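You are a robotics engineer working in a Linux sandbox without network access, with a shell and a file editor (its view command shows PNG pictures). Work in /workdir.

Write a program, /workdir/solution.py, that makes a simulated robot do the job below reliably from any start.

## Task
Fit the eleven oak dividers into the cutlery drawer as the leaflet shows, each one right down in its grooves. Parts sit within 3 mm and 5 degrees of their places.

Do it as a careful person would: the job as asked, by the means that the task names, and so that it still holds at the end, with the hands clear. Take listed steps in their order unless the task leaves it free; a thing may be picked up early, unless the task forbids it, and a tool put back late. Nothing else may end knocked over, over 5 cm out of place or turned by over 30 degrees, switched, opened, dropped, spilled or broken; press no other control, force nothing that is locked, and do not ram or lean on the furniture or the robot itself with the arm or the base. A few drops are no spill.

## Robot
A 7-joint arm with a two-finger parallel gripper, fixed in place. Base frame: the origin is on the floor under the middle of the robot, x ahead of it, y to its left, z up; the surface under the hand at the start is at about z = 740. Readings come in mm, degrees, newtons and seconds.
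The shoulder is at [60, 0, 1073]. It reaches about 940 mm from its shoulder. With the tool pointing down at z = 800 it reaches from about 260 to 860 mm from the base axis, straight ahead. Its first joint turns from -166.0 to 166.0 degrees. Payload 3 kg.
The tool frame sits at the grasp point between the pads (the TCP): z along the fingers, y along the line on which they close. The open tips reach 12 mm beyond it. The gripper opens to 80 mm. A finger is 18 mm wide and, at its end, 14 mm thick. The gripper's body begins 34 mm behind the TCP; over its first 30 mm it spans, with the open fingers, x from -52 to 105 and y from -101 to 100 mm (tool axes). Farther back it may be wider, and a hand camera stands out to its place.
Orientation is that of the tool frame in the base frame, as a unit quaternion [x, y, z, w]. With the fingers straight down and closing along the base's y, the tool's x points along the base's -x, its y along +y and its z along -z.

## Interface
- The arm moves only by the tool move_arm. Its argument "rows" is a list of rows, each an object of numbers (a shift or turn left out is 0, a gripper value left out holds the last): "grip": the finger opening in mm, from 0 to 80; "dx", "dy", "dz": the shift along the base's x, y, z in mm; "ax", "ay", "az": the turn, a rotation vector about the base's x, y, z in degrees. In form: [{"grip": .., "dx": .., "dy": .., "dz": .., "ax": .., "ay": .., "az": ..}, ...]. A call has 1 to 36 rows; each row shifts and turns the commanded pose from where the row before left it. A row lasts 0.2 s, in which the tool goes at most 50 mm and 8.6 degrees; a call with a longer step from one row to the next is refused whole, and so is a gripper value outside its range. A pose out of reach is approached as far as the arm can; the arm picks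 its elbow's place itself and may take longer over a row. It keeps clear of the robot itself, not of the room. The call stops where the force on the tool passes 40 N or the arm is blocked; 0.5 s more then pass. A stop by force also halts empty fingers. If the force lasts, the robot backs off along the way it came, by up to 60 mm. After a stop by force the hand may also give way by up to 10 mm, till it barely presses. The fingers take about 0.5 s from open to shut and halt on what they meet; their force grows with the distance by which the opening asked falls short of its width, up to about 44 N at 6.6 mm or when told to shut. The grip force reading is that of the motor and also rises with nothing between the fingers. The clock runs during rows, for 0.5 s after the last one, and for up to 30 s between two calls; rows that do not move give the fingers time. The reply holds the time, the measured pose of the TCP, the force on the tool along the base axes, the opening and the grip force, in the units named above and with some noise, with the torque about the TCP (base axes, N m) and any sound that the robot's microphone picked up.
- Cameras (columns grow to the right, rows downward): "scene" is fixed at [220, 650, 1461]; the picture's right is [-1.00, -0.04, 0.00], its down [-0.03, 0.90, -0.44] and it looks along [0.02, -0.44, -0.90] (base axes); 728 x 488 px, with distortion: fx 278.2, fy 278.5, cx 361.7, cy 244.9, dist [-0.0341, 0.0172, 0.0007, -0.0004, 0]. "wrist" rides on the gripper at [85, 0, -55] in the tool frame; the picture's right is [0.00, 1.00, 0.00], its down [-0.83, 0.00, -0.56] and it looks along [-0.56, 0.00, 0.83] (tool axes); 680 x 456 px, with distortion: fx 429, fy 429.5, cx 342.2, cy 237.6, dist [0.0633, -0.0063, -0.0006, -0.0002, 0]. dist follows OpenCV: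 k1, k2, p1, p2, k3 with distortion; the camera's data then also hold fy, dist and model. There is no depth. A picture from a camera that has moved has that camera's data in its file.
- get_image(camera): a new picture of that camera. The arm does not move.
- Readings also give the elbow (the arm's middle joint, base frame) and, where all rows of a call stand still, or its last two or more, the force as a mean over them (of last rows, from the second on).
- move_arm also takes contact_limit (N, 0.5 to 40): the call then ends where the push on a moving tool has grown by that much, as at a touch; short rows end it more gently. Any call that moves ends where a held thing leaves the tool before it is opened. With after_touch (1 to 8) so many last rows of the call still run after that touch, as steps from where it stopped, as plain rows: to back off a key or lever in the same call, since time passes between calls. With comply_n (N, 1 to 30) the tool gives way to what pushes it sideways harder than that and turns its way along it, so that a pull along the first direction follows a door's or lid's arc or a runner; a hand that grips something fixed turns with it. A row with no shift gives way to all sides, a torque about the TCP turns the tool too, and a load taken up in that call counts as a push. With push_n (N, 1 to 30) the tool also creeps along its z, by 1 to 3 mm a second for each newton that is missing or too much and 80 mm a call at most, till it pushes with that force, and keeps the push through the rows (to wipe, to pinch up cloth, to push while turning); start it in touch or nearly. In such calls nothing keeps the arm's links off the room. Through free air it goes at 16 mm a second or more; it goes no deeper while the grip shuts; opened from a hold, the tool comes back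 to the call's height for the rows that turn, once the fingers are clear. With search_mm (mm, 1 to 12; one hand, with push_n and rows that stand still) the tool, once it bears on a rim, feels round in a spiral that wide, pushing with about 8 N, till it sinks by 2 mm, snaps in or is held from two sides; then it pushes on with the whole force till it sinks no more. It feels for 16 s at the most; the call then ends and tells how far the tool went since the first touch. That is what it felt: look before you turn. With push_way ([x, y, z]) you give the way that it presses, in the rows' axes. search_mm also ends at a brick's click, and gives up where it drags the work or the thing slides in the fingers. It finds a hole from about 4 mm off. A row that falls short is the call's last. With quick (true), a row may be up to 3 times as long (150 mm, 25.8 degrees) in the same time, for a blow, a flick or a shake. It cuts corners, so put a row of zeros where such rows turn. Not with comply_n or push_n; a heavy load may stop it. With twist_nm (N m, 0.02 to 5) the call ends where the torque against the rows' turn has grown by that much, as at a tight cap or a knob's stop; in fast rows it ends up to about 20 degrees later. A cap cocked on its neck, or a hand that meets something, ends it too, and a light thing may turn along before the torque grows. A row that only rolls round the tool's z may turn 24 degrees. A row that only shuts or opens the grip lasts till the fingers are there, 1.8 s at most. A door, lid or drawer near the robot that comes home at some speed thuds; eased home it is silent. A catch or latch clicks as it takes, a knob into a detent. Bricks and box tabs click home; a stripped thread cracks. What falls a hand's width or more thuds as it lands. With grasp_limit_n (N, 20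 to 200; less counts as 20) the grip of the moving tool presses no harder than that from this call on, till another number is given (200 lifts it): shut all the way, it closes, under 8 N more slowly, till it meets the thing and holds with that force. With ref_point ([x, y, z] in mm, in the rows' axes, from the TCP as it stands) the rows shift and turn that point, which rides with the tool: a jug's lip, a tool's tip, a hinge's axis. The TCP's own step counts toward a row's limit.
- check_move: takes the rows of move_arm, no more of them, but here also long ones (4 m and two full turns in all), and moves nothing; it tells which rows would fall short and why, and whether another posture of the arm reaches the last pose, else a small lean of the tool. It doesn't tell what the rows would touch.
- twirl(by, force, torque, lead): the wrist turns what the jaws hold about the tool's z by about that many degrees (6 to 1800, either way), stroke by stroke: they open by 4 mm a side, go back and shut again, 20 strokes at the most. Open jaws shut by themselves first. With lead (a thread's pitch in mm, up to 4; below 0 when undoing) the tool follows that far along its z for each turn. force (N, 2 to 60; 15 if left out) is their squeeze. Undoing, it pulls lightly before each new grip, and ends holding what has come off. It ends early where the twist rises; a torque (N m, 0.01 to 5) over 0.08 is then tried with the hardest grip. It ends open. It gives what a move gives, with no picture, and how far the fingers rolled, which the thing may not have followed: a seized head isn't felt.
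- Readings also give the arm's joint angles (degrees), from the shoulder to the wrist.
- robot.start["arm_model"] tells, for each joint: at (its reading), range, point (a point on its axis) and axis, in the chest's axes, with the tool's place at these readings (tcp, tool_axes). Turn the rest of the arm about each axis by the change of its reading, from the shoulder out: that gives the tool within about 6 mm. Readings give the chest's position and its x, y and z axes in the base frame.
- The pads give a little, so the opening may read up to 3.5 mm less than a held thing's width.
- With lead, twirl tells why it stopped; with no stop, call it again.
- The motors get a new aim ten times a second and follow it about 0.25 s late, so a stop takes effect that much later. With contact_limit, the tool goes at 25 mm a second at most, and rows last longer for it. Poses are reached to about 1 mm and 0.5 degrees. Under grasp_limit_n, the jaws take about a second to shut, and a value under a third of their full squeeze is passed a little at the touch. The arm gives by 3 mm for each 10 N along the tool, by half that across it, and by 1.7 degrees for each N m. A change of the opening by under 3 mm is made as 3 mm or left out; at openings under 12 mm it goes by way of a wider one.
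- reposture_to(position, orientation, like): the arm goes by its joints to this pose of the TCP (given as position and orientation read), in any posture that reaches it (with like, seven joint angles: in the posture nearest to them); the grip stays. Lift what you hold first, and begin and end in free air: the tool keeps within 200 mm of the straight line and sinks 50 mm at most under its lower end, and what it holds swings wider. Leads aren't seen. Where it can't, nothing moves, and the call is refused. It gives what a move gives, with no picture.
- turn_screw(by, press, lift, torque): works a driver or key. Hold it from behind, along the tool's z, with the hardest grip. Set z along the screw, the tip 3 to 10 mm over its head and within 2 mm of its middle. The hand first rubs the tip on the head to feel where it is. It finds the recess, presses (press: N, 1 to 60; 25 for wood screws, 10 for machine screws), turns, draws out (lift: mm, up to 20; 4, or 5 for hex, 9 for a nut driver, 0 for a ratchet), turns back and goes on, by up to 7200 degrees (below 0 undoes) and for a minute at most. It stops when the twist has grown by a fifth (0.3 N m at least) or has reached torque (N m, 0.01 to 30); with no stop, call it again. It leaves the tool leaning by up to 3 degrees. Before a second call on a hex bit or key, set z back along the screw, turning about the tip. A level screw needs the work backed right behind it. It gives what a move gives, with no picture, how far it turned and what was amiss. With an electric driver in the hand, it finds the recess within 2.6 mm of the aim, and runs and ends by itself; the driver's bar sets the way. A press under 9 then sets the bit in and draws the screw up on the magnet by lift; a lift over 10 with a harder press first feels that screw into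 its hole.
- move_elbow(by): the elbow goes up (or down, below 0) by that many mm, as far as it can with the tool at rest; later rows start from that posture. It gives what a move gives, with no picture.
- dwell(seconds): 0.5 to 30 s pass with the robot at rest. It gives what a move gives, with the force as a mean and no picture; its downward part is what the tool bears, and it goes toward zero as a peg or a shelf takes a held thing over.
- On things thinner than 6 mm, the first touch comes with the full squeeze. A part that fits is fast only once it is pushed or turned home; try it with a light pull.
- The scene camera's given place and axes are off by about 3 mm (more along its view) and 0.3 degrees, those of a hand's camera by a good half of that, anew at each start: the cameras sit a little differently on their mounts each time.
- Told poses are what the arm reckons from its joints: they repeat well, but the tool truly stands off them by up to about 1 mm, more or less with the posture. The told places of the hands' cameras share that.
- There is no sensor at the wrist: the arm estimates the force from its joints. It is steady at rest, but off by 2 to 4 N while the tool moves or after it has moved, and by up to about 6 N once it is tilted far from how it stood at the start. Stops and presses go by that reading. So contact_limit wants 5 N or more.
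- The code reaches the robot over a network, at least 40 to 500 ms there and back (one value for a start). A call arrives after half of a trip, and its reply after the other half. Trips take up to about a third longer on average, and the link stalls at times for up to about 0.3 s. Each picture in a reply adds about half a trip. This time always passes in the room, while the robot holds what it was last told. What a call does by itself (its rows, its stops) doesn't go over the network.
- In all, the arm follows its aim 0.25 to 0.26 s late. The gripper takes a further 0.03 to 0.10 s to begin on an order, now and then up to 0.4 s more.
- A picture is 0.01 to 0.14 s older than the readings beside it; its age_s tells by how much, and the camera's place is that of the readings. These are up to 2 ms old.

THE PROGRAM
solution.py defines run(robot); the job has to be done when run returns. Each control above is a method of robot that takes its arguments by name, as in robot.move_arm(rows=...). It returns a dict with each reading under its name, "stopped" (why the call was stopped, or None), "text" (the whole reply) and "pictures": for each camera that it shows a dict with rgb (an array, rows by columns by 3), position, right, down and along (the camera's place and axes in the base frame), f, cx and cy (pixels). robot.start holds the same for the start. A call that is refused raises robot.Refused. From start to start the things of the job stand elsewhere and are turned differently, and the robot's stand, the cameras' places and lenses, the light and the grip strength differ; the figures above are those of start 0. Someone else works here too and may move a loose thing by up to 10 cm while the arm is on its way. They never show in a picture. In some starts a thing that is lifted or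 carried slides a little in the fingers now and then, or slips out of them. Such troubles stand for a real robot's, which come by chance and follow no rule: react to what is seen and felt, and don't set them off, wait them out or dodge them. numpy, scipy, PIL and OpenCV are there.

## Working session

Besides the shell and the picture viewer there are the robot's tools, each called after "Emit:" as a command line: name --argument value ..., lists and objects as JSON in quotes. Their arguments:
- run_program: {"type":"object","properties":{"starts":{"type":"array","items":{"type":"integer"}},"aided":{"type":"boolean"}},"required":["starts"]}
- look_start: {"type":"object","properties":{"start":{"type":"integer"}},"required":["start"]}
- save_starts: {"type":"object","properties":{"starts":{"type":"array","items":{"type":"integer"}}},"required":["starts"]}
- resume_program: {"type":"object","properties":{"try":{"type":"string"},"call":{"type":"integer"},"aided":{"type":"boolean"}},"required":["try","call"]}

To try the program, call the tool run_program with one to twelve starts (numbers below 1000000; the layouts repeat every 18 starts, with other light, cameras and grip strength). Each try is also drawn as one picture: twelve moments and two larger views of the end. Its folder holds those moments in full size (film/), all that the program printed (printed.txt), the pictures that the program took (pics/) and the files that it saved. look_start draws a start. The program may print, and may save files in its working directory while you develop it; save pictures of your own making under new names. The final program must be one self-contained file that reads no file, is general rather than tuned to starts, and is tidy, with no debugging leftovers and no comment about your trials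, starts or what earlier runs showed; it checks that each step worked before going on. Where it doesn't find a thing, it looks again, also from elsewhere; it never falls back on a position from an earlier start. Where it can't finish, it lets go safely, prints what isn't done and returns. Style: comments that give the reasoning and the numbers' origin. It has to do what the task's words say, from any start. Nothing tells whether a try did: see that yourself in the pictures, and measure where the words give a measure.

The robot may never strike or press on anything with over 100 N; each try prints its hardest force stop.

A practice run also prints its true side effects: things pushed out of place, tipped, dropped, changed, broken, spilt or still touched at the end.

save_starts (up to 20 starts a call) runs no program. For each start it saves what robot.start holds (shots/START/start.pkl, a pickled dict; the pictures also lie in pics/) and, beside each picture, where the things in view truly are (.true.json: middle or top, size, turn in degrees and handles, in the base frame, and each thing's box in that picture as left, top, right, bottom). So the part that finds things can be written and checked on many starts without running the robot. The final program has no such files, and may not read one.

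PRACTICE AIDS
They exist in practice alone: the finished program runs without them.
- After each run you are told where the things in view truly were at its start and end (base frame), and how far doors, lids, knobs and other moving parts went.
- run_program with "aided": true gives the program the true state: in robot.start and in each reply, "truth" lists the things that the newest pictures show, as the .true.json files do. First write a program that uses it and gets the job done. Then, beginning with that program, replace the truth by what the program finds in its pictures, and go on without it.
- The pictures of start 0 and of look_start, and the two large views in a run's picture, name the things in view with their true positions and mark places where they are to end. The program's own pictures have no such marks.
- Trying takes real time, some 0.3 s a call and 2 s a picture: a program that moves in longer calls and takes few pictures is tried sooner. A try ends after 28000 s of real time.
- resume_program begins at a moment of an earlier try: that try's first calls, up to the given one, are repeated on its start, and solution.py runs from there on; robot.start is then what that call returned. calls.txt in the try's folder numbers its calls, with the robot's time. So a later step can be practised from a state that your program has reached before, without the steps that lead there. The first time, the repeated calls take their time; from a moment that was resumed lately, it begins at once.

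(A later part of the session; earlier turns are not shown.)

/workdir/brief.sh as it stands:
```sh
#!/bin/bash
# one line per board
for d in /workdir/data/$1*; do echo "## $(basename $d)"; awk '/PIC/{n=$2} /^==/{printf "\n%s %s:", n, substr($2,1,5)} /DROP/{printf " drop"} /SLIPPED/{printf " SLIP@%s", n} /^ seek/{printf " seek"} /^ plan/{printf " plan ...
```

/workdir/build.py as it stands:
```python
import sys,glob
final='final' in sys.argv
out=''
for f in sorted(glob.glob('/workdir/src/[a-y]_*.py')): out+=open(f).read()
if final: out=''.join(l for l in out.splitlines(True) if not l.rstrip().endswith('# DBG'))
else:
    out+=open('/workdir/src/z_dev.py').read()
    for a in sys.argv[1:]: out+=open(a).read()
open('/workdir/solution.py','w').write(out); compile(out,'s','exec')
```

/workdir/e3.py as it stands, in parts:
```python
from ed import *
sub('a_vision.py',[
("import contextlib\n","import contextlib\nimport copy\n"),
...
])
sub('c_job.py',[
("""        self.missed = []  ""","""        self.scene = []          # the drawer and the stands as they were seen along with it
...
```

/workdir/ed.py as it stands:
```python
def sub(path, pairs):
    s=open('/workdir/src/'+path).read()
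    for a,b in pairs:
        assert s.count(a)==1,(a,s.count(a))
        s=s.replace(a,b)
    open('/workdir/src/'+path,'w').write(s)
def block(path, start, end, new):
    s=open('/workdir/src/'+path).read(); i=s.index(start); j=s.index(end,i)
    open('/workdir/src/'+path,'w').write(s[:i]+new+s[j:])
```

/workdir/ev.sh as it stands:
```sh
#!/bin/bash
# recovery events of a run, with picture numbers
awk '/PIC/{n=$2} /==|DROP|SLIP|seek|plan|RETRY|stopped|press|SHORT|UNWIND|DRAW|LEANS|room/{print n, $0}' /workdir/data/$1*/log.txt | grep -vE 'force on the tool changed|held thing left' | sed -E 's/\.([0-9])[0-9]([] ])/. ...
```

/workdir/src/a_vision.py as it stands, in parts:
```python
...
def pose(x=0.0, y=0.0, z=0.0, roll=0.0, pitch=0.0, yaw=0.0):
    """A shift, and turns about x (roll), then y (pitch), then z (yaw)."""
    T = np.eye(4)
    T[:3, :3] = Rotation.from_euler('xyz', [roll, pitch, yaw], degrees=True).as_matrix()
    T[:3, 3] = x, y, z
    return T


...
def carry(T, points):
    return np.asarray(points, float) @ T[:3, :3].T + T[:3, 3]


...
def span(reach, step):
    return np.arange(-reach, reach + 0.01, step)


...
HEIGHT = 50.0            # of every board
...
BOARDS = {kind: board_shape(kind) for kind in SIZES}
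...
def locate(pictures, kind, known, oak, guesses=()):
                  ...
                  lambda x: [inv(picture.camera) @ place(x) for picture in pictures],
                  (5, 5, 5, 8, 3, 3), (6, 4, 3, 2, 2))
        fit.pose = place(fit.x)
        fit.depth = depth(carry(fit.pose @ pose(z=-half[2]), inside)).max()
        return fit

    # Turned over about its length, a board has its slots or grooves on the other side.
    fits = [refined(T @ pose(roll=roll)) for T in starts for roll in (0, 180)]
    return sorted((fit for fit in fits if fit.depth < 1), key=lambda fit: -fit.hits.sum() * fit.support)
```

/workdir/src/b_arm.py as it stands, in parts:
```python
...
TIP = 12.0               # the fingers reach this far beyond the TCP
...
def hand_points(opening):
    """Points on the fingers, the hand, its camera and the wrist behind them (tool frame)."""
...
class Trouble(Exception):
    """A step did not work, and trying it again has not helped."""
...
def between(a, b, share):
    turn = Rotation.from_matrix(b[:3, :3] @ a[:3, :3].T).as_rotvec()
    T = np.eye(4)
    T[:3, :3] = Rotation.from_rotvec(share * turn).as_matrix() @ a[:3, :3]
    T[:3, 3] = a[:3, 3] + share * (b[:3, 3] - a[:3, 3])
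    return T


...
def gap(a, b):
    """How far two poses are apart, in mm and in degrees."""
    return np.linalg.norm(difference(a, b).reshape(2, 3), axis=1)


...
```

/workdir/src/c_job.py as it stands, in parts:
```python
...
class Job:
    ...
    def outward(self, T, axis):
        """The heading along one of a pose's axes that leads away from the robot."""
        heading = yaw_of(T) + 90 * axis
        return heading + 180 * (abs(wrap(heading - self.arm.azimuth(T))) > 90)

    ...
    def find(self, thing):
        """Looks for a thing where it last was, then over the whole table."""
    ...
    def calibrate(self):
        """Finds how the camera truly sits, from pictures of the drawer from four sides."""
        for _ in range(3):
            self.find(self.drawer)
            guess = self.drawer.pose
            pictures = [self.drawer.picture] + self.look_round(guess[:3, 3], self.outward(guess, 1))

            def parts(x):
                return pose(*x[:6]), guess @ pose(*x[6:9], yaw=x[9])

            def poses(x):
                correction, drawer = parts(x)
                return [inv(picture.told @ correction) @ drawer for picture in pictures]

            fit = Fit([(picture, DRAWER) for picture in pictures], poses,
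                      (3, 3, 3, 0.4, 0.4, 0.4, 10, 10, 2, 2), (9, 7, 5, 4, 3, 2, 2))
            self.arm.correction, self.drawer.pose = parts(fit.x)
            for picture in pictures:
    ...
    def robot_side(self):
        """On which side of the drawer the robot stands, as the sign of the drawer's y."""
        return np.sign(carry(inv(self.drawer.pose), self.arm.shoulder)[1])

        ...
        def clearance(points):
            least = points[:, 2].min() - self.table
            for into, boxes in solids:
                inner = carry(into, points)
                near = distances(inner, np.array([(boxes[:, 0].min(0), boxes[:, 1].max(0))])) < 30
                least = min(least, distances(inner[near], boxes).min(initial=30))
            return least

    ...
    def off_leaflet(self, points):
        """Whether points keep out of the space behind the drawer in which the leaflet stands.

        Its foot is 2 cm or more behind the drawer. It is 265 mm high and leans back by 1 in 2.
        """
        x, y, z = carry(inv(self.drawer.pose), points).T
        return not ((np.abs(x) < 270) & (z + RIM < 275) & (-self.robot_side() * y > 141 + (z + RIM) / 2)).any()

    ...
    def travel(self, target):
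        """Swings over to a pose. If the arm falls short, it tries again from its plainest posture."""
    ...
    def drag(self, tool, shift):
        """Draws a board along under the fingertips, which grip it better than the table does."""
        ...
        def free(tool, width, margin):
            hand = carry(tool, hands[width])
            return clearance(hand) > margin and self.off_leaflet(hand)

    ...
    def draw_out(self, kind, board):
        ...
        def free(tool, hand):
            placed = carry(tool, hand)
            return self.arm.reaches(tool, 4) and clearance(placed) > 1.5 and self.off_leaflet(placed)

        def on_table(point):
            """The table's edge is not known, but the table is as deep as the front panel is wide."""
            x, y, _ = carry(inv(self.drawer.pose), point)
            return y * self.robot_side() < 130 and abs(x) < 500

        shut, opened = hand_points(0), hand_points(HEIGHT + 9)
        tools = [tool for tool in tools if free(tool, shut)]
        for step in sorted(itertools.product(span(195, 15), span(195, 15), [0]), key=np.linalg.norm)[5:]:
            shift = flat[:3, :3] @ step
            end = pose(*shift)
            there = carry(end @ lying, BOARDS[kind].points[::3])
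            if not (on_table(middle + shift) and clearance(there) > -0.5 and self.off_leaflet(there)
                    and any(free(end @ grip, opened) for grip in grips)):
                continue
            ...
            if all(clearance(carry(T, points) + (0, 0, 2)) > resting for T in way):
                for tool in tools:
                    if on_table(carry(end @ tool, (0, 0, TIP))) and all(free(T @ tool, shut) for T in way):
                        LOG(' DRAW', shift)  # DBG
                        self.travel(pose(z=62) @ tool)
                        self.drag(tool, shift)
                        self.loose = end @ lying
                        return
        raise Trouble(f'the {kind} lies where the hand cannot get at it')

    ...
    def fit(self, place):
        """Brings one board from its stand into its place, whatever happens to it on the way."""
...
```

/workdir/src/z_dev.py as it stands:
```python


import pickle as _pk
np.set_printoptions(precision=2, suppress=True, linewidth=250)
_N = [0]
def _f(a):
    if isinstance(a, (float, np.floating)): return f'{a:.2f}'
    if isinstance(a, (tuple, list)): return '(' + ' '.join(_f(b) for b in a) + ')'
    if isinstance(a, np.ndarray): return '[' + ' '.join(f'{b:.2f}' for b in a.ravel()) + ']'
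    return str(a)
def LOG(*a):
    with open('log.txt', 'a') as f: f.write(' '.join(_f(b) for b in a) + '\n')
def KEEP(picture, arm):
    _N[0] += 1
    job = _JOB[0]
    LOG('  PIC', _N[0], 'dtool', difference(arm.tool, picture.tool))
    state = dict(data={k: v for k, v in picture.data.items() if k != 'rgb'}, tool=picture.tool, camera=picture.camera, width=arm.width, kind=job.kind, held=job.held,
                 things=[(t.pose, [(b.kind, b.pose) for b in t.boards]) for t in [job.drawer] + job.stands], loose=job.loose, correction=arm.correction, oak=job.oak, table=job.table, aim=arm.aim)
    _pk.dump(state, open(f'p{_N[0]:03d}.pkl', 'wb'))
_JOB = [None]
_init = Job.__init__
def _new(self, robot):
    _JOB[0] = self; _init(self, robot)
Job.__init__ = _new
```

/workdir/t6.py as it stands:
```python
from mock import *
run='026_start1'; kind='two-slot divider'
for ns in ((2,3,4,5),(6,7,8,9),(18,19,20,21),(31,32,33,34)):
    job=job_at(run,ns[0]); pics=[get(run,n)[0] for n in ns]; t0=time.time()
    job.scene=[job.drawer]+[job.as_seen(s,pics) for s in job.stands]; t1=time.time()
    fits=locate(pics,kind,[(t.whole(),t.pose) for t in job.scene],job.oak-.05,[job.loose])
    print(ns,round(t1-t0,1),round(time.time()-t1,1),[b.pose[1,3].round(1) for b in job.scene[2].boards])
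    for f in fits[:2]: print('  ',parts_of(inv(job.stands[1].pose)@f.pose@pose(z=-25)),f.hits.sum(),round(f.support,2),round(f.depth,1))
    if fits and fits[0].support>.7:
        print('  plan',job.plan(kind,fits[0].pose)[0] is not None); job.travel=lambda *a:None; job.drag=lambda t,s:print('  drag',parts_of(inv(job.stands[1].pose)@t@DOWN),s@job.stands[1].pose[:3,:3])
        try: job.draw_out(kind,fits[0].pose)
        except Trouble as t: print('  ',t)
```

```bash
cd /workdir && cat > e4.py <<'EOF'
from ed import *
block('c_job.py',"""        shut, opened = hand_points(0)""","""        raise Trouble(f'the {kind} lies where""",'''        def promising(shift):
            there = carry(pose(*shift) @ lying, BOARDS[kind].points[::3])
            return (on_table(middle + shift) and clearance(there) > -0.5 and self.off_leaflet(there)
                    and any(free(pose(*shift) @ grip, opened) for grip in grips))

        shut, opened = hand_points(0), hand_points(HEIGHT + 9)
        tools = [tool for tool in tools if free(tool, shut)]
        steps = sorted(itertools.product(span(195, 15), span(195, 15), [0]), key=np.linalg.norm)[5:]
        # Failing all else, it is drawn 9 cm toward the robot, so that an end juts out from what hems it in.
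        jutting = pose(yaw=self.outward(flat, 0))[:3, 0] * -90
        for shift in itertools.chain(filter(promising, steps @ flat[:3, :3].T), [jutting] * on_table(middle + jutting)):
            end = pose(*shift)
            way = [between(end, np.eye(4), share) for share in np.linspace(0, 1, 16)]
            if all(clearance(carry(T, points) + (0, 0, 2)) > resting for T in way):
                for tool in tools:
                    if on_table(carry(end @ tool, (0, 0, TIP))) and all(free(T @ tool, shut) for T in way):
                        LOG(' DRAW', shift)  # DBG
                        self.travel(pose(z=62) @ tool)
                        self.drag(tool, shift)
                        self.loose = end @ lying
                        return
''')
sub('c_job.py',[("return y * self.robot_side() < 130 and abs(x) < 500","return bool(y * self.robot_side() < 130 and abs(x) < 500)")])
EOF
python e4.py && python build.py && python t6.py | head -8 && python mkresume.py 'job.pick=lambda k: None; job.fit(place); print("fitted")' 021_start1:83
```

```text
(2, 3, 4, 5) 0.3 1.8 [np.float64(-82.0), np.float64(-49.2), np.float64(-16.2), np.float64(58.6)]
   [ -1.64  31.39 -22.92  47.16  -0.15 179.84] 825 0.81 -5.8
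   [ -6.71  21.35  -5.73  93.77  -0.38 179.59] 456 0.42 -11.9
  plan False
  drag [ -1.64  31.39   7.35   0.    -0.   -57.7 ] [-90.     0.24   0.  ]
(6, 7, 8, 9) 0.3 1.8 [np.float64(-82.2), np.float64(-49.4), np.float64(-16.2), np.float64(58.2)]
   [ -1.72  31.43 -22.72  47.16  -0.09 179.91] 769 0.73 -5.9
   [ -1.72  31.43 -22.72  47.15  -0.09 179.91] 768 0.73 -5.9
021_start1 call 393
```

Emit:
resume_program --try "021_start1" --call 393

```text
start 1: the program ran to its end; ended at 1073 s after 120 calls; force stops 0; side effects: cd cross2 was dropped, not set down; cd liner2 was dropped, not set down; cd short2 was dropped, not set down; picture: runs/027_start1/film.png
truly, at the start (base frame, mm): drawer carcass middle [519.0, 319.0, 792.0], turned -44.0 degrees; end liner middle [255.0, 663.0, 771.0], turned 41.0 degrees; end liner middle [319.0, 588.0, 771.0], turned 41.0 degrees; grooved divider middle [276.0, 638.0, 771.0], turned 41.0 degrees; three-slot divider middle [233.0, 688.0, 771.0], turned 41.0 degrees; three-slot divider middle [298.0, 613.0, 771.0], turned 41.0 degrees; two-slot divider middle [765.0, 74.0, 771.0], turned 14.0 degrees; two-slot divider middle [781.0, 10.0, 771.0], turned 14.0 degrees; two-slot divider middle [797.0, -54.0, 771.0], turned 14.0 degrees; plain divider middle [773.0, 42.0, 771.0], turned 14.0 degrees; plain divider middle [789.0, -22.0, 771.0], turned 14.0 degrees; plain divider middle [805.0, -86.0, 771.0], turned 14.0 degrees; slotted stand middle [785.0, -6.0, 749.0], turned -76.0 degrees
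truly, at the end (base frame, mm): drawer carcass middle [518.0, 321.0, 792.0], turned -44.0 degrees; end liner middle [680.0, 167.0, 777.0], turned 46.0 degrees; end liner middle [385.0, 449.0, 777.0], turned -134.0 degrees; grooved divider middle [556.0, 285.0, 777.0], turned 46.0 degrees; three-slot divider middle [638.0, 207.0, 777.0], turned 46.0 degrees; three-slot divider middle [598.0, 245.0, 777.0], turned -134.0 degrees; two-slot divider middle [618.0, 226.0, 777.0], turned -44.0 degrees; two-slot divider middle [701.0, 2.0, 773.0], turned 32.0 degrees; two-slot divider middle [766.0, -52.0, 771.0], turned 32.0 degrees; plain divider middle [716.0, 37.0, 771.0], turned 32.0 degrees; plain divider middle [749.0, -24.0, 771.0], turned 32.0 degrees; plain divider middle [783.0, -80.0, 771.0], turned 32.0 degrees; slotted stand middle [740.0, -10.0, 749.0], turned -58.0 degrees
TROUBLE the two-slot divider that was lost could not be found
```

```bash
cd /workdir && cp -r runs/027_start1 data/ && cat > e5.py <<'EOF'
from ed import *
block('c_job.py',"""        steps = sorted(itertools.product(span(195""","""            end = pose(*shift)
""","""        steps = sorted(itertools.product(span(195, 15), span(195, 15), [0]), key=np.linalg.norm)[5:]
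        for shift in filter(promising, steps @ flat[:3, :3].T):
""")
sub('c_job.py',[("return bool(y * self.robot_side() < 130 and abs(x) < 500)","return y * self.robot_side() < 130 and abs(x) < 500"),
("""        self.find(self.drawer)
        spots =""","""        self.find(self.drawer)
        for stand in self.stands:
            if stand.boards and gap(stand.pose, self.loose)[0] < 250:
                # With the board lying across it, a stand may be past recognising.
                with contextlib.suppress(Trouble):
                    self.find(stand)
        spots ="""),
])
EOF
python e5.py && python build.py && ./ev.sh 027 200; ./ev.sh 022 200 | grep -i short; awk '/PIC/{n=$2} n==5' data/022_start17/log.txt | grep -v follow | cut -c1-200 | head -12
```

```text
5  seek 4 (([357.3 -34.6 -19.3 92.3 -0.5 -122.8] 443 0.4 -11.43) ..
9  seek 4 (([357.4 -28.5 -18.6 47.1 -0.1 -122.4] 766 0.7 -6.00) ..
9  DRAW [-87.2 -21.9 -0.0]
14  seek 4 (([307.7 -116.3 -11.8 -103.1 -0.1 75.2] 358 0.3 -2.17) ..
18  seek 4 (([421.9 -138.8 17.3 51.6 0.0 75.2] 365 0.4 -2.25) ..
22  seek 4 (([-182.4 6.4 63.6 169.0 -19.9 -83.5] 202 0.2 -34.45) ..
26  seek 4 (([53.2 273.9 -13.8 -108.7 25.2 53.9] 234 0.6 -21.20) ..
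27  UNWIND (0.9 -28.1 0.2 137.8 -0.2 70.4 0.20) [-0.5 0.5 -0.2 -0.2 0.1 0.0] 944.2 None
30  seek 4 (([309.5 -111.1 -14.9 120.7 0.0 -104.7] 457 0.4 -0.54) ..
30  plan 50.0 False [61.6 0.0 -25.0 90.0 0.0 168.0] tilt 32.8 rest ([-233.0 -93.0 87.0 0.0 0.0 -90.0] 90.00)
35  seek 4 (([310.9 -110.9 -15.7 123.0 0.0 -104.8] 360 0.3 0.40) ..
39  seek 4 (([312.2 -108.8 -14.5 129.2 0.0 -104.7] 417 0.3 -1.27) ..
43  seek 4 (([-155.5 -92.9 71.7 -60.3 47.5 -165.8] 107 0.1 -5.49) ..
47  seek 4 (([76.2 220.4 36.7 -68.0 -17.1 -131.2] 312 0.5 -64.19) ..
48  UNWIND (0.9 -28.0 0.0 137.7 0.1 70.5 0.00) [-0.0 0.3 0.2 0.1 0.1 0.1] 1061.1 None
51  seek 4 (([311.1 -110.5 -15.7 119.0 0.0 -104.7] 397 0.4 0.65) ..
5   SHORT| joints allow a turn about the tool's z of: [20.0, -360.0] | chest position: [0.0, 0.0, 1073.1] | chest axes: [[1.0, 0.0, 0.0], [0.0, 1.0, 0.0001], [0.0, -0.0001, 1.0]]
  PIC 5 dtool [-0.25 -0.16 -0.22 0.01 -0.09 0.04]
 seek 4 (([-286.87 91.67 -62.61 115.65 0.09 97.54] 1089 0.72 -5.04) ([-286.90 91.74 -62.72 115.79 0.04 97.56] 1089 0.72 -5.04) ([-286.90 91.73 -62.71 115.78 0.04 97.56] 1088 0.71 -5.05))
 DRAW (-105.00 -165.00 0)
  mv 25 e [-0.72 -0.75 -0.55 -0.25 0.23 0.05] F [-0.10 -1.60 1.10] M (0.00 0.06 -0.06) w 20.10 j (72 54 12 72 -23 60 113) t 134.40 
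  mv 1 e [-0.50 -0.42 -0.25 -0.18 0.16 0.03] F [-0.10 -1.60 1.10] M (0.00 0.05 -0.05) w 20.10 j (72 54 12 72 -23 60 113) t 135.60 
  grip 0 0.00 26.30 F [-0.10 -1.60 1.20]
  mv 1 e [-0.12 0.05 -0.25 -0.25 0.23 0.05] F [0.70 -1.60 0.50] M (0.04 0.14 0.01) w 0.00 j (72 54 12 71 -23 60 113) t 138.30 
  mv 12 e [0.28 0.05 0.85 0.20 0.14 0.09] F [0.20 1.40 -1.30] M (-0.19 -0.01 -0.05) w 0.00 j (72 59 11 70 -23 56 114) t 141.70 
  mv 30 e [0.48 0.75 25.95 0.54 0.08 0.00] F [-0.20 -0.20 2.10] M (0.02 -0.04 -0.06) w 0.00 j (72 60 11 70 -24 55 114) t 145.00 stopped in row 12: the force on the tool changed by as much as was asked
  mv 25 e [3.68 1.35 -13.25 0.62 -0.17 -0.09] F [-0.40 2.70 7.80] M (-0.01 -0.03 -0.02) w 0.00 j (92 35 -6 119 -12 29 120) t 151.00 
  SHORT time_s: 151.0 | position: [114.9, 564.1, 765.7] | orientation: [0.19, 0.978, -0.011, 0.086] | wrist_force: [-0.4, 2.7, 7.8] | moment: [-0.01, -0.03, -0.02] | width: 0.0 | grasp_force: 26.6 | j
  mv 3 e [-0.50 -2.20 -5.40 -0.57 0.11 0.06] F [-0.70 -1.20 0.30] M (0.17 -0.08 -0.12) w 0.00 j (98 32 -12 121 -6 32 115) t 152.60 
```

```bash
cd /workdir && cat > e6.py <<'EOF'
from ed import *
sub('a_vision.py',[("""    return sorted((fit for fit in fits if fit.depth < 1), key""","""    # It neither reaches into other things nor floats: its middle plane is about 5 mm from its bed.
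    return sorted((fit for fit in fits if -10 < fit.depth < 1), key""")])
EOF
python e6.py && python build.py && python t6.py | head -6
```

```text
(2, 3, 4, 5) 0.3 1.8 [np.float64(-82.0), np.float64(-49.2), np.float64(-16.2), np.float64(58.6)]
   [ -1.64  31.39 -22.92  47.16  -0.15 179.84] 825 0.81 -5.8
   [  -1.73   31.31  -20.85 -132.08    2.53  179.93] 450 0.42 -6.1
  plan False
   the two-slot divider lies where the hand cannot get at it
(6, 7, 8, 9) 0.3 1.7 [np.float64(-82.2), np.float64(-49.4), np.float64(-16.2), np.float64(58.2)]
```

Emit:
run_program --starts '[108,109,110,111,112,113,114,115,116]'

```text
start 108: the program ran to its end; ended at 680 s after 383 calls; force stops 0; side effects: none; picture: runs/028_start108/film.png
truly, at the start (base frame, mm): drawer carcass middle [451.0, 436.0, 792.0], turned -43.0 degrees; end liner middle [167.0, 725.0, 771.0], turned 46.0 degrees; end liner middle [238.0, 656.0, 771.0], turned 46.0 degrees; grooved divider middle [191.0, 702.0, 771.0], turned 46.0 degrees; three-slot divider middle [143.0, 748.0, 771.0], turned 46.0 degrees; three-slot divider middle [214.0, 679.0, 771.0], turned 46.0 degrees; two-slot divider middle [611.0, 137.0, 771.0], turned 63.0 degrees; two-slot divider middle [669.0, 106.0, 771.0], turned 63.0 degrees; two-slot divider middle [728.0, 76.0, 771.0], turned 63.0 degrees; plain divider middle [640.0, 121.0, 771.0], turned 63.0 degrees; plain divider middle [699.0, 91.0, 771.0], turned 63.0 degrees; plain divider middle [757.0, 61.0, 771.0], turned 63.0 degrees; slotted stand middle [684.0, 99.0, 749.0], turned -27.0 degrees
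truly, at the end (base frame, mm): drawer carcass middle [450.0, 437.0, 792.0], turned -43.0 degrees; end liner middle [614.0, 287.0, 777.0], turned 47.0 degrees; end liner middle [314.0, 563.0, 777.0], turned -133.0 degrees; grooved divider middle [489.0, 402.0, 777.0], turned 47.0 degrees; three-slot divider middle [572.0, 326.0, 777.0], turned 47.0 degrees; three-slot divider middle [530.0, 364.0, 777.0], turned 47.0 degrees; two-slot divider middle [551.0, 344.0, 777.0], turned 137.0 degrees; two-slot divider middle [513.0, 303.0, 777.0], turned 137.0 degrees; two-slot divider middle [589.0, 385.0, 777.0], turned 137.0 degrees; plain divider middle [402.0, 482.0, 777.0], turned 137.0 degrees; plain divider middle [364.0, 441.0, 777.0], turned 137.0 degrees; plain divider middle [439.0, 524.0, 777.0], turned 137.0 degrees

start 109: the program ran to its end; ended at 691 s after 372 calls; force stops 0; side effects: none; picture: runs/028_start109/film.png
truly, at the start (base frame, mm): drawer carcass middle [519.0, 319.0, 792.0], turned -44.0 degrees; end liner middle [255.0, 663.0, 771.0], turned 41.0 degrees; end liner middle [319.0, 588.0, 771.0], turned 41.0 degrees; grooved divider middle [276.0, 638.0, 771.0], turned 41.0 degrees; three-slot divider middle [233.0, 688.0, 771.0], turned 41.0 degrees; three-slot divider middle [298.0, 613.0, 771.0], turned 41.0 degrees; two-slot divider middle [765.0, 74.0, 771.0], turned 14.0 degrees; two-slot divider middle [781.0, 10.0, 771.0], turned 14.0 degrees; two-slot divider middle [797.0, -54.0, 771.0], turned 14.0 degrees; plain divider middle [773.0, 42.0, 771.0], turned 14.0 degrees; plain divider middle [789.0, -22.0, 771.0], turned 14.0 degrees; plain divider middle [805.0, -86.0, 771.0], turned 14.0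 degrees
truly, at the end (base frame, mm): drawer carcass middle [518.0, 321.0, 792.0], turned -44.0 degrees; end liner middle [679.0, 167.0, 777.0], turned 46.0 degrees; end liner middle [385.0, 448.0, 777.0], turned -134.0 degrees; grooved divider middle [556.0, 285.0, 777.0], turned 46.0 degrees; three-slot divider middle [638.0, 207.0, 777.0], turned 46.0 degrees; three-slot divider middle [597.0, 245.0, 777.0], turned 46.0 degrees; two-slot divider middle [618.0, 226.0, 777.0], turned 136.0 degrees; two-slot divider middle [579.0, 185.0, 777.0], turned 136.0 degrees; two-slot divider middle [656.0, 267.0, 777.0], turned 136.0 degrees; plain divider middle [471.0, 366.0, 777.0], turned 136.0 degrees; plain divider middle [432.0, 326.0, 777.0], turned 136.0 degrees; plain divider middle [509.0, 407.0, 777.0], turned 136.0 degrees

start 110: the program ran to its end; ended at 796 s after 399 calls; force stops 0; side effects: none; picture: runs/028_start110/film.png
truly, at the start (base frame, mm): drawer carcass middle [420.0, 364.0, 792.0], turned -43.0 degrees; end liner middle [180.0, 708.0, 771.0], turned 41.0 degrees; end liner middle [246.0, 634.0, 771.0], turned 41.0 degrees; grooved divider middle [202.0, 683.0, 771.0], turned 41.0 degrees; three-slot divider middle [158.0, 733.0, 771.0], turned 41.0 degrees; three-slot divider middle [224.0, 659.0, 771.0], turned 41.0 degrees; two-slot divider middle [716.0, 215.0, 771.0], turned 45.0 degrees; two-slot divider middle [763.0, 168.0, 771.0], turned 45.0 degrees; two-slot divider middle [809.0, 121.0, 771.0], turned 45.0 degrees; plain divider middle [740.0, 192.0, 771.0], turned 45.0 degrees; plain divider middle [786.0, 145.0, 771.0], turned 45.0 degrees; plain divider middle [832.0, 98.0, 771.0],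 turned 45.0 degrees; slotted stand middle [774.0, 156.0, 749.0], turned -45.0 degrees
truly, at the end (base frame, mm): drawer carcass middle [419.0, 365.0, 792.0], turned -43.0 degrees; end liner middle [581.0, 213.0, 777.0], turned 47.0 degrees; end liner middle [284.0, 492.0, 777.0], turned -133.0 degrees; grooved divider middle [457.0, 329.0, 777.0], turned 47.0 degrees; three-slot divider middle [539.0, 252.0, 777.0], turned 47.0 degrees; three-slot divider middle [499.0, 291.0, 777.0], turned 47.0 degrees; two-slot divider middle [519.0, 271.0, 777.0], turned 137.0 degrees; two-slot divider middle [481.0, 231.0, 777.0], turned 137.0 degrees; two-slot divider middle [557.0, 312.0, 777.0], turned 137.0 degrees; plain divider middle [370.0, 411.0, 777.0], turned 137.0 degrees; plain divider middle [333.0, 370.0, 777.0], turned 137.0 degrees; plain divider middle [410.0, 451.0, 777.0], turned 137.0 degrees

start 111: the program ran to its end; ended at 749 s after 395 calls; force stops 0; side effects: none; picture: runs/028_start111/film.png
truly, at the start (base frame, mm): drawer carcass middle [474.0, 261.0, 792.0], turned -38.0 degrees; end liner middle [218.0, 598.0, 771.0], turned 64.0 degrees; end liner middle [307.0, 555.0, 771.0], turned 64.0 degrees; grooved divider middle [247.0, 583.0, 771.0], turned 64.0 degrees; three-slot divider middle [188.0, 612.0, 771.0], turned 64.0 degrees; three-slot divider middle [277.0, 569.0, 771.0], turned 64.0 degrees; two-slot divider middle [792.0, 143.0, 771.0], turned 30.0 degrees; two-slot divider middle [825.0, 85.0, 771.0], turned 30.0 degrees; two-slot divider middle [858.0, 28.0, 771.0], turned 30.0 degrees; plain divider middle [808.0, 114.0, 771.0], turned 30.0 degrees; plain divider middle [841.0, 57.0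, 771.0], turned 30.0 degrees; plain divider middle [875.0, 0.0, 771.0], turned 30.0 degrees
truly, at the end (base frame, mm): drawer carcass middle [473.0, 262.0, 792.0], turned -38.0 degrees; end liner middle [648.0, 125.0, 777.0], turned 52.0 degrees; end liner middle [328.0, 377.0, 777.0], turned -128.0 degrees; grooved divider middle [514.0, 230.0, 777.0], turned 52.0 degrees; three-slot divider middle [603.0, 160.0, 777.0], turned 52.0 degrees; three-slot divider middle [559.0, 195.0, 777.0], turned 52.0 degrees; two-slot divider middle [581.0, 177.0, 777.0], turned 142.0 degrees; two-slot divider middle [547.0, 133.0, 777.0], turned 142.0 degrees; two-slot divider middle [616.0, 222.0, 777.0], turned 142.0 degrees; plain divider middle [421.0, 303.0, 777.0], turned 142.0 degrees; plain divider middle [386.0, 259.0, 777.0], turned 142.0 degrees; plain divider middle [456.0, 347.0, 777.0], turned 142.0 degrees

start 112: the program ran to its end; ended at 947 s after 475 calls; force stops 0; side effects: none; picture: runs/028_start112/film.png
truly, at the start (base frame, mm): drawer carcass middle [359.0, 361.0, 792.0], turned -46.0 degrees; end liner middle [61.0, 671.0, 771.0], turned 34.0 degrees; end liner middle [116.0, 588.0, 771.0], turned 34.0 degrees; grooved divider middle [79.0, 643.0, 771.0], turned 34.0 degrees; three-slot divider middle [43.0, 698.0, 771.0], turned 34.0 degrees; three-slot divider middle [98.0, 616.0, 771.0], turned 34.0 degrees; two-slot divider middle [587.0, 168.0, 771.0], turned 38.0 degrees; two-slot divider middle [628.0, 116.0, 771.0], turned 38.0 degrees; two-slot divider middle [668.0, 64.0, 771.0], turned 38.0 degrees; plain divider middle [607.0, 142.0, 771.0], turned 38.0 degrees; plain divider middle [648.0,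 90.0, 771.0], turned 38.0 degrees; plain divider middle [689.0, 38.0, 771.0], turned 38.0 degrees; slotted stand middle [638.0, 103.0, 749.0], turned -52.0 degrees
truly, at the end (base frame, mm): drawer carcass middle [358.0, 361.0, 792.0], turned -46.0 degrees; end liner middle [513.0, 202.0, 777.0], turned 44.0 degrees; end liner middle [229.0, 494.0, 777.0], turned -136.0 degrees; grooved divider middle [395.0, 324.0, 777.0], turned 44.0 degrees; three-slot divider middle [474.0, 243.0, 777.0], turned 44.0 degrees; three-slot divider middle [434.0, 283.0, 777.0], turned 44.0 degrees; two-slot divider middle [454.0, 263.0, 777.0], turned 134.0 degrees; two-slot divider middle [414.0, 224.0, 777.0], turned 134.0 degrees; two-slot divider middle [494.0, 302.0, 777.0], turned 134.0 degrees; plain divider middle [312.0, 409.0, 777.0], turned 134.0 degrees; plain divider middle [272.0, 370.0, 777.0], turned 134.0 degrees; plain divider middle [352.0, 448.0, 777.0], turned 134.0 degrees; slotted stand middle [638.0, 103.0, 749.0], turned -52.0 degrees; leaflet middle [555.0, 610.0, 873.0], turned -38.0 degrees
Not done: a end liner is not right down in its grooves. Still to be fitted: none.

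start 113: the program ran to its end; ended at 743 s after 393 calls; force stops 0; side effects: none; picture: runs/028_start113/film.png
truly, at the start (base frame, mm): drawer carcass middle [517.0, 443.0, 792.0], turned -46.0 degrees; end liner middle [189.0, 733.0, 771.0], turned 64.0 degrees; end liner middle [278.0, 690.0, 771.0], turned 64.0 degrees; grooved divider middle [219.0, 719.0, 771.0], turned 64.0 degrees; three-slot divider middle [159.0, 747.0, 771.0], turned 64.0 degrees; three-slot divider middle [248.0, 704.0, 771.0], turned 64.0 degrees; two-slot divider middle [695.0, 210.0, 771.0], turned 50.0 degrees; two-slot divider middle [745.0, 167.0, 771.0], turned 50.0 degrees; two-slot divider middle [795.0, 124.0, 771.0], turned 50.0 degrees; plain divider middle [720.0, 188.0, 771.0], turned 50.0 degrees; plain divider middle [770.0, 145.0, 771.0], turned 50.0 degrees; plain divider middle [821.0, 103.0, 771.0], turned 50.0 degrees
truly, at the end (base frame, mm): drawer carcass middle [517.0, 444.0, 792.0], turned -47.0 degrees; end liner middle [669.0, 282.0, 777.0], turned 44.0 degrees; end liner middle [389.0, 578.0, 777.0], turned -137.0 degrees; grooved divider middle [552.0, 405.0, 777.0], turned 43.0 degrees; three-slot divider middle [630.0, 323.0, 777.0], turned 43.0 degrees; three-slot divider middle [591.0, 364.0, 777.0], turned 43.0 degrees; two-slot divider middle [611.0, 344.0, 777.0], turned 133.0 degrees; two-slot divider middle [570.0, 305.0, 777.0], turned 133.0 degrees; two-slot divider middle [651.0, 382.0, 777.0], turned 133.0 degrees; plain divider middle [471.0, 491.0, 777.0], turned 133.0 degrees; plain divider middle [429.0, 453.0, 777.0], turned 133.0 degrees; plain divider middle [512.0, 529.0, 777.0], turned 133.0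 degrees; slotted stand middle [758.0, 156.0, 749.0], turned -40.0 degrees

start 114: the program ran to its end; ended at 684 s after 379 calls; force stops 1, the hardest at 40 N; side effects: none; picture: runs/028_start114/film.png
truly, at the start (base frame, mm): drawer carcass middle [447.0, 289.0, 792.0], turned -45.0 degrees; end liner middle [178.0, 589.0, 771.0], turned 50.0 degrees; end liner middle [253.0, 525.0, 771.0], turned 50.0 degrees; grooved divider middle [203.0, 567.0, 771.0], turned 50.0 degrees; three-slot divider middle [153.0, 610.0, 771.0], turned 50.0 degrees; three-slot divider middle [228.0, 546.0, 771.0], turned 50.0 degrees; two-slot divider middle [707.0, 108.0, 771.0], turned 67.0 degrees; two-slot divider middle [767.0, 82.0, 771.0], turned 67.0 degrees; two-slot divider middle [828.0, 56.0, 771.0], turned 67.0 degrees; plain divider middle [737.0, 95.0, 771.0], turned 67.0 degrees; plain divider middle [798.0, 69.0, 771.0], turned 67.0 degrees; plain divider middle [858.0, 43.0, 771.0], turned 67.0 degrees; slotted stand middle [783.0, 76.0, 749.0], turned -23.0 degrees
truly, at the end (base frame, mm): drawer carcass middle [446.0, 290.0, 792.0], turned -45.0 degrees; end liner middle [604.0, 133.0, 777.0], turned 45.0 degrees; end liner middle [315.0, 421.0, 777.0], turned -135.0 degrees; grooved divider middle [484.0, 254.0, 777.0], turned 45.0 degrees; three-slot divider middle [563.0, 174.0, 777.0], turned 45.0 degrees; three-slot divider middle [523.0, 213.0, 777.0], turned 45.0 degrees; two-slot divider middle [544.0, 194.0, 777.0], turned 135.0 degrees; two-slot divider middle [504.0, 154.0, 777.0], turned 135.0 degrees; two-slot divider middle [583.0, 233.0, 777.0], turned 135.0 degrees; plain divider middle [399.0,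 337.0, 777.0], turned 135.0 degrees; plain divider middle [360.0, 297.0, 777.0], turned 135.0 degrees; plain divider middle [439.0, 376.0, 777.0], turned 135.0 degrees

start 115: the program ran to its end; ended at 741 s after 397 calls; force stops 0; side effects: none; picture: runs/028_start115/film.png
truly, at the start (base frame, mm): drawer carcass middle [400.0, 419.0, 792.0], turned -38.0 degrees; end liner middle [123.0, 733.0, 771.0], turned 31.0 degrees; end liner middle [174.0, 648.0, 771.0], turned 31.0 degrees; grooved divider middle [140.0, 705.0, 771.0], turned 31.0 degrees; three-slot divider middle [107.0, 762.0, 771.0], turned 31.0 degrees; three-slot divider middle [157.0, 677.0, 771.0], turned 31.0 degrees; two-slot divider middle [601.0, 157.0, 771.0], turned 66.0 degrees; two-slot divider middle [662.0, 131.0, 771.0], turned 66.0 degrees; two-slot divider middle [722.0, 104.0, 771.0], turned 66.0 degrees; plain divider middle [632.0, 144.0, 771.0], turned 66.0 degrees; plain divider middle [692.0, 117.0, 771.0], turned 66.0 degrees; plain divider middle [752.0, 91.0, 771.0], turned 66.0 degrees; slotted stand middle [140.0, 705.0, 749.0], turned -59.0 degrees
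truly, at the end (base frame, mm): drawer carcass middle [400.0, 420.0, 792.0], turned -38.0 degrees; end liner middle [575.0, 282.0, 777.0], turned 52.0 degrees; end liner middle [255.0, 534.0, 777.0], turned -128.0 degrees; grooved divider middle [441.0, 388.0, 777.0], turned 52.0 degrees; three-slot divider middle [530.0, 318.0, 777.0], turned 52.0 degrees; three-slot divider middle [486.0, 352.0, 777.0], turned 52.0 degrees; two-slot divider middle [508.0, 335.0, 777.0], turned 142.0 degrees; two-slot divider middle [473.0, 291.0, 777.0], turned 142.0 degrees; two-slot divider middle [542.0, 379.0, 777.0], turned 142.0 degrees; plain divider middle [348.0, 461.0, 777.0], turned 142.0 degrees; plain divider middle [314.0, 417.0, 777.0], turned 142.0 degrees; plain divider middle [383.0, 504.0, 777.0], turned 142.0 degrees

start 116: the program ran to its end; ended at 976 s after 421 calls; force stops 1, the hardest at 40 N; side effects: none; picture: runs/028_start116/film.png
truly, at the start (base frame, mm): drawer carcass middle [392.0, 411.0, 792.0], turned -46.0 degrees; end liner middle [81.0, 702.0, 771.0], turned 59.0 degrees; end liner middle [166.0, 651.0, 771.0], turned 59.0 degrees; grooved divider middle [109.0, 685.0, 771.0], turned 59.0 degrees; three-slot divider middle [53.0, 719.0, 771.0], turned 59.0 degrees; three-slot divider middle [138.0, 668.0, 771.0], turned 59.0 degrees; two-slot divider middle [656.0, 252.0, 771.0], turned 49.0 degrees; two-slot divider middle [705.0, 208.0, 771.0], turned 49.0 degrees; two-slot divider middle [755.0, 164.0, 771.0], turned 49.0 degrees; plain divider middle [681.0, 230.0, 771.0], turned 49.0 degrees; plain divider middle [730.0, 186.0, 771.0], turned 49.0 degrees; plain divider middle [780.0, 143.0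, 771.0], turned 49.0 degrees
truly, at the end (base frame, mm): drawer carcass middle [391.0, 412.0, 792.0], turned -46.0 degrees; end liner middle [546.0, 252.0, 777.0], turned 44.0 degrees; end liner middle [262.0, 545.0, 777.0], turned -136.0 degrees; grooved divider middle [428.0, 374.0, 777.0], turned 44.0 degrees; three-slot divider middle [506.0, 293.0, 777.0], turned 44.0 degrees; three-slot divider middle [467.0, 334.0, 777.0], turned 44.0 degrees; two-slot divider middle [487.0, 313.0, 777.0], turned 134.0 degrees; two-slot divider middle [447.0, 274.0, 777.0], turned 134.0 degrees; two-slot divider middle [527.0, 352.0, 777.0], turned 134.0 degrees; plain divider middle [345.0, 460.0, 777.0], turned 134.0 degrees; plain divider middle [305.0, 420.0, 777.0], turned 134.0 degrees; plain divider middle [385.0, 499.0, 777.0], turned 134.0 degrees
```

```bash
cd /workdir; for r in runs/028_*; do cp -r $r data/; done; ./brief.sh 028; grep -h -B3 -A2 "passed its limit" data/028_start11[46]/log.txt | cut -c1-220; echo; grep -E "^ final" data/028_start112/log.txt; tail -22 data/028_start112/log.txt | cut -c1-200
```

```text
## 028_start108
 FIND FIND FIND|10 end: room24 p-0.2|15 end: p-0.0|20 groov: p0.6|25 three: p0.7|30 three: p0.8|37 two-s: p0.3|42 two-s: p0.2|47 two-s: p0.6|52 plain: p0.2|57 plain: p0.3|62 plain: p0.4
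## 028_start109
 FIND FIND FIND|10 end: p-0.7|14 end: p-0.8|19 groov: p-0.2|24 three: p0.0|29 three: p0.1|34 two-s: p-0.1|39 two-s: p-0.2|44 two-s: p0.2|49 plain: p-0.2|54 plain: p-0.6|59 plain: p0.0
## 028_start110
 FIND FIND FIND|10 end: room16 p-1.2|15 end: p-1.1|20 groov: SLIP@22 seek plan12F p-0.3|31 three: p-0.6|36 three: p-0.3|41 two-s: p-0.5|46 two-s: p-0.3|51 two-s: p-0.2|56 plain: p-0.9|61 plain: p-0.6|66 plain: p-0.3
## 028_start111
 FIND FIND FIND|10 end: room32 p0.9|15 end: p-0.1|20 groov: p0.4|25 three: p0.0|30 three: p0.7|35 two-s: p0.7|40 two-s: p0.1|45 two-s: p1.0|50 plain: p0.2|55 plain: RETRY@59 p0.1|63 plain: p1.3 unw
## 028_start112
 FIND FIND FIND|9 end: p-1.2|13 end: unw SLIP@14 seek plan12L seek plan12F p0.6|30 groov: SLIP@34 seek p1.1|38 three: p0.7|43 three: LEAN p0.7|51 two-s: p-0.0|56 two-s: SLIP@57 seek plan10F p0.3|67 two-s: p0.1|72 plain: p0.1|77 plain: p0.5|82 plain: p-0.1 DOUBT DOUBT p3.2 p0.2 p0.4 p3.1
## 028_start113
 FIND FIND FIND|10 end: room7 p-0.1|15 end: RETRY@19 p-0.4|23 groov: p0.0|28 three: p0.7|33 three: p0.6|38 two-s: p0.6|43 two-s: p0.6|48 two-s: p0.7|53 plain: p0.4|58 plain: p0.4|63 plain: p0.5
## 028_start114
 FIND FIND FIND|10 end: room32 p-1.3|15 end: p-1.3|20 groov: p-0.6|25 three: p-0.8|30 three: p-0.5|35 two-s: p-0.6|40 two-s: p-0.7|45 two-s: p-0.6|50 plain: p-0.3|55 plain: p-0.9|60 plain: p-0.5
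## 028_start115
 FIND FIND FIND|10 end: p-0.0|14 end: p-0.1|19 groov: p0.3|24 three: p0.5|31 three: p0.9|36 two-s: SLIP@37 seek plan10F p0.5|47 two-s: p0.3|52 two-s: p0.7|57 plain: p0.6|62 plain: p0.1|67 plain: p0.7 unw
## 028_start116
 FIND FIND FIND|10 end: room17 RETRY@15 RETRY@18 RETRY@21 p-0.6|24 end: p-1.0|29 groov: p0.2 STOP@34|34 three: p-0.1|39 three: p-0.1|44 two-s: p-0.6|49 two-s: p-0.1|54 two-s: p-0.1|59 plain: p-0.3|64 plain: p-0.4|69 plain: p-0.3
  mv 12 e [-0.60 -0.40 -0.10 0.17 0.19 0.17] F [-0.50 0.40 1.70] M (-0.10 0.06 0.22) w 0.00 j (74 24 -26 131 23 28 -15) t 374.30 
  mv 12 e [-0.70 -0.30 7.20 0.15 -0.06 0.17] F [-0.70 1.50 0.70] M (-0.14 -0.05 0.11) w 0.00 j (73 25 -25 131 23 28 -15) t 377.70 stopped in row 11: the force on the tool changed by as much as was asked; the commanded po
 press 0 0.20 True [-0.70 1.50 0.70]
  mv 6 e [-0.70 -0.20 -62.30 0.11 0.04 0.27] F [-0.20 0.70 1.50] M (-0.13 -0.11 0.13) w 0.00 j (73 25 -25 131 23 28 -15) t 379.00 stopped in row 2: the force on the tool passed its limit at 40 N (the readings are from af
== three-slot divider
  mv 19 e [-0.48 -0.94 -0.94 -0.16 0.04 0.30] F [-0.20 0.60 0.30] M (0.11 -0.14 -0.03) w 0.00 j (103 22 -16 112 8 47 24) t 384.10 

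 final end liner [0.53 0.44 -0.17] 0.76 0.84
 final end liner [0.60 1.96 0.11] 2.17 0.72
 final grooved divider [0.00 0.96 0.07] 1.09 0.86
 final three-slot divider [0.40 1.47 -0.02] 1.51 0.90
 final three-slot divider [0.52 1.75 -0.20] 2.14 0.92
 final two-slot divider [-0.00 -0.61 0.05] -0.55 0.96
 final two-slot divider [-0.22 -1.33 0.57] -0.52 0.93
 final two-slot divider [-0.20 -0.33 0.24] 0.02 0.96
 final plain divider [-0.22 -0.39 0.10] -0.19 0.98
 final plain divider [-0.01 -2.10 0.03] -2.03 0.99
 final plain divider [-0.09 0.13 -0.05] 0.24 0.97
 press 0 3.22 True [0.40 0.60 -0.30]
  mv 5 e [0.11 -0.43 0.22 0.09 0.00 0.01] F [0.60 1.90 -1.90] M (-0.17 0.21 -0.11) w 0.00 j (62 12 -35 141 -6 26 -10) t 910.50 
  mv 1 e [-0.03 -0.30 0.02 0.06 0.01 0.11] F [0.60 1.80 -1.90] M (-0.15 0.22 -0.12) w 0.00 j (62 12 -35 141 -6 26 -10) t 911.60 
  mv 6 e [-0.23 0.36 -0.08 0.09 0.01 0.11] F [1.10 1.00 -0.10] M (0.01 0.10 -0.08) w 0.00 j (58 22 -29 126 2 33 -14) t 913.70 
  mv 12 e [0.47 0.26 0.32 0.09 0.01 0.11] F [0.30 1.10 -0.80] M (0.00 0.16 -0.02) w 0.00 j (57 30 -26 125 7 26 -17) t 917.00 
  mv 12 e [0.07 0.46 7.22 0.09 0.01 0.11] F [0.40 1.20 0.00] M (-0.06 0.19 0.03) w 0.00 j (56 30 -26 125 7 26 -17) t 919.80 stopped in row 11: the force on the tool changed by as much as was asked; th
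 press 78.60 0.22 True [0.40 1.20 0.00]
  mv 6 e [0.07 0.06 -0.18 0.09 0.01 0.11] F [1.00 0.20 0.20] M (0.00 0.14 -0.11) w 0.00 j (59 22 -30 126 2 32 -14) t 921.90 
  mv 10 e [0.04 0.18 -0.28 -0.21 -0.15 -0.36] F [2.30 2.10 -0.10] M (-0.10 0.30 -0.14) w 0.00 j (58 0 -36 154 -24 24 0) t 924.70 
  mv 1 e [0.13 0.03 -0.28 -0.14 -0.10 -0.25] F [2.30 2.10 -0.20] M (-0.10 0.31 -0.13) w 0.00 j (58 0 -36 154 -24 24 0) t 925.80 
  mv 1 e [0.14 0.08 -0.28 -0.21 -0.15 -0.36] F [2.40 2.10 -0.10] M (-0.09 0.31 -0.14) w 0.00 j (58 0 -36 154 -24 24 0) t 926.90 
  mv 12 e [0.14 0.48 0.52 -0.19 -0.22 0.11] F [1.60 0.90 0.40] M (-0.09 0.20 0.01) w 0.00 j (59 13 -34 154 -12 12 -8) t 930.30 
  mv 12 e [-0.16 0.28 7.42 -0.24 -0.12 0.15] F [1.00 0.60 1.00] M (0.05 0.17 -0.07) w 0.00 j (58 14 -33 154 -11 11 -8) t 932.90 stopped in row 10: the force on the tool changed by as much as was asked
 press -78.60 0.42 True [1.00 0.60 1.00]
  mv 6 e [-0.26 0.28 -0.08 -0.19 -0.22 0.11] F [1.30 0.10 -1.10] M (0.15 0.26 -0.09) w 0.00 j (62 0 -40 154 -24 24 0) t 935.00 
  mv 1 e [-0.08 0.20 -0.08 -0.13 -0.16 0.08] F [1.40 0.10 -1.20] M (0.14 0.27 -0.09) w 0.00 j (62 0 -40 154 -24 24 0) t 936.10 
  mv 6 e [-0.29 0.47 0.02 0.20 0.05 0.01] F [-0.70 0.60 -0.80] M (-0.02 -0.03 -0.08) w 0.00 j (61 12 -33 141 -7 27 -10) t 938.10 
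  mv 12 e [0.11 0.67 -0.88 0.20 0.05 0.01] F [1.40 1.80 0.40] M (-0.20 0.22 0.01) w 0.00 j (56 21 -27 140 0 18 -14) t 941.40 
  mv 12 e [0.41 0.67 10.12 0.31 0.09 -0.03] F [1.80 1.10 0.20] M (-0.18 0.28 -0.03) w 0.00 j (56 21 -27 140 0 18 -14) t 943.40 stopped in row 7: the force on the tool changed by as much as was asked; 
 press 0 3.12 True [1.80 1.10 0.20]
  mv 5 e [-0.09 0.77 -0.28 0.19 0.05 0.12] F [1.70 -0.10 -1.70] M (-0.03 0.37 -0.11) w 0.00 j (60 11 -32 141 -7 27 -10) t 945.30 
  mv 5 e [-0.37 -0.46 0.31 0.14 0.03 -0.02] F [1.00 1.50 -0.10] M (-0.04 0.38 -0.08) w 0.00 j (60 -3 -33 138 -16 42 -5) t 947.20 
```

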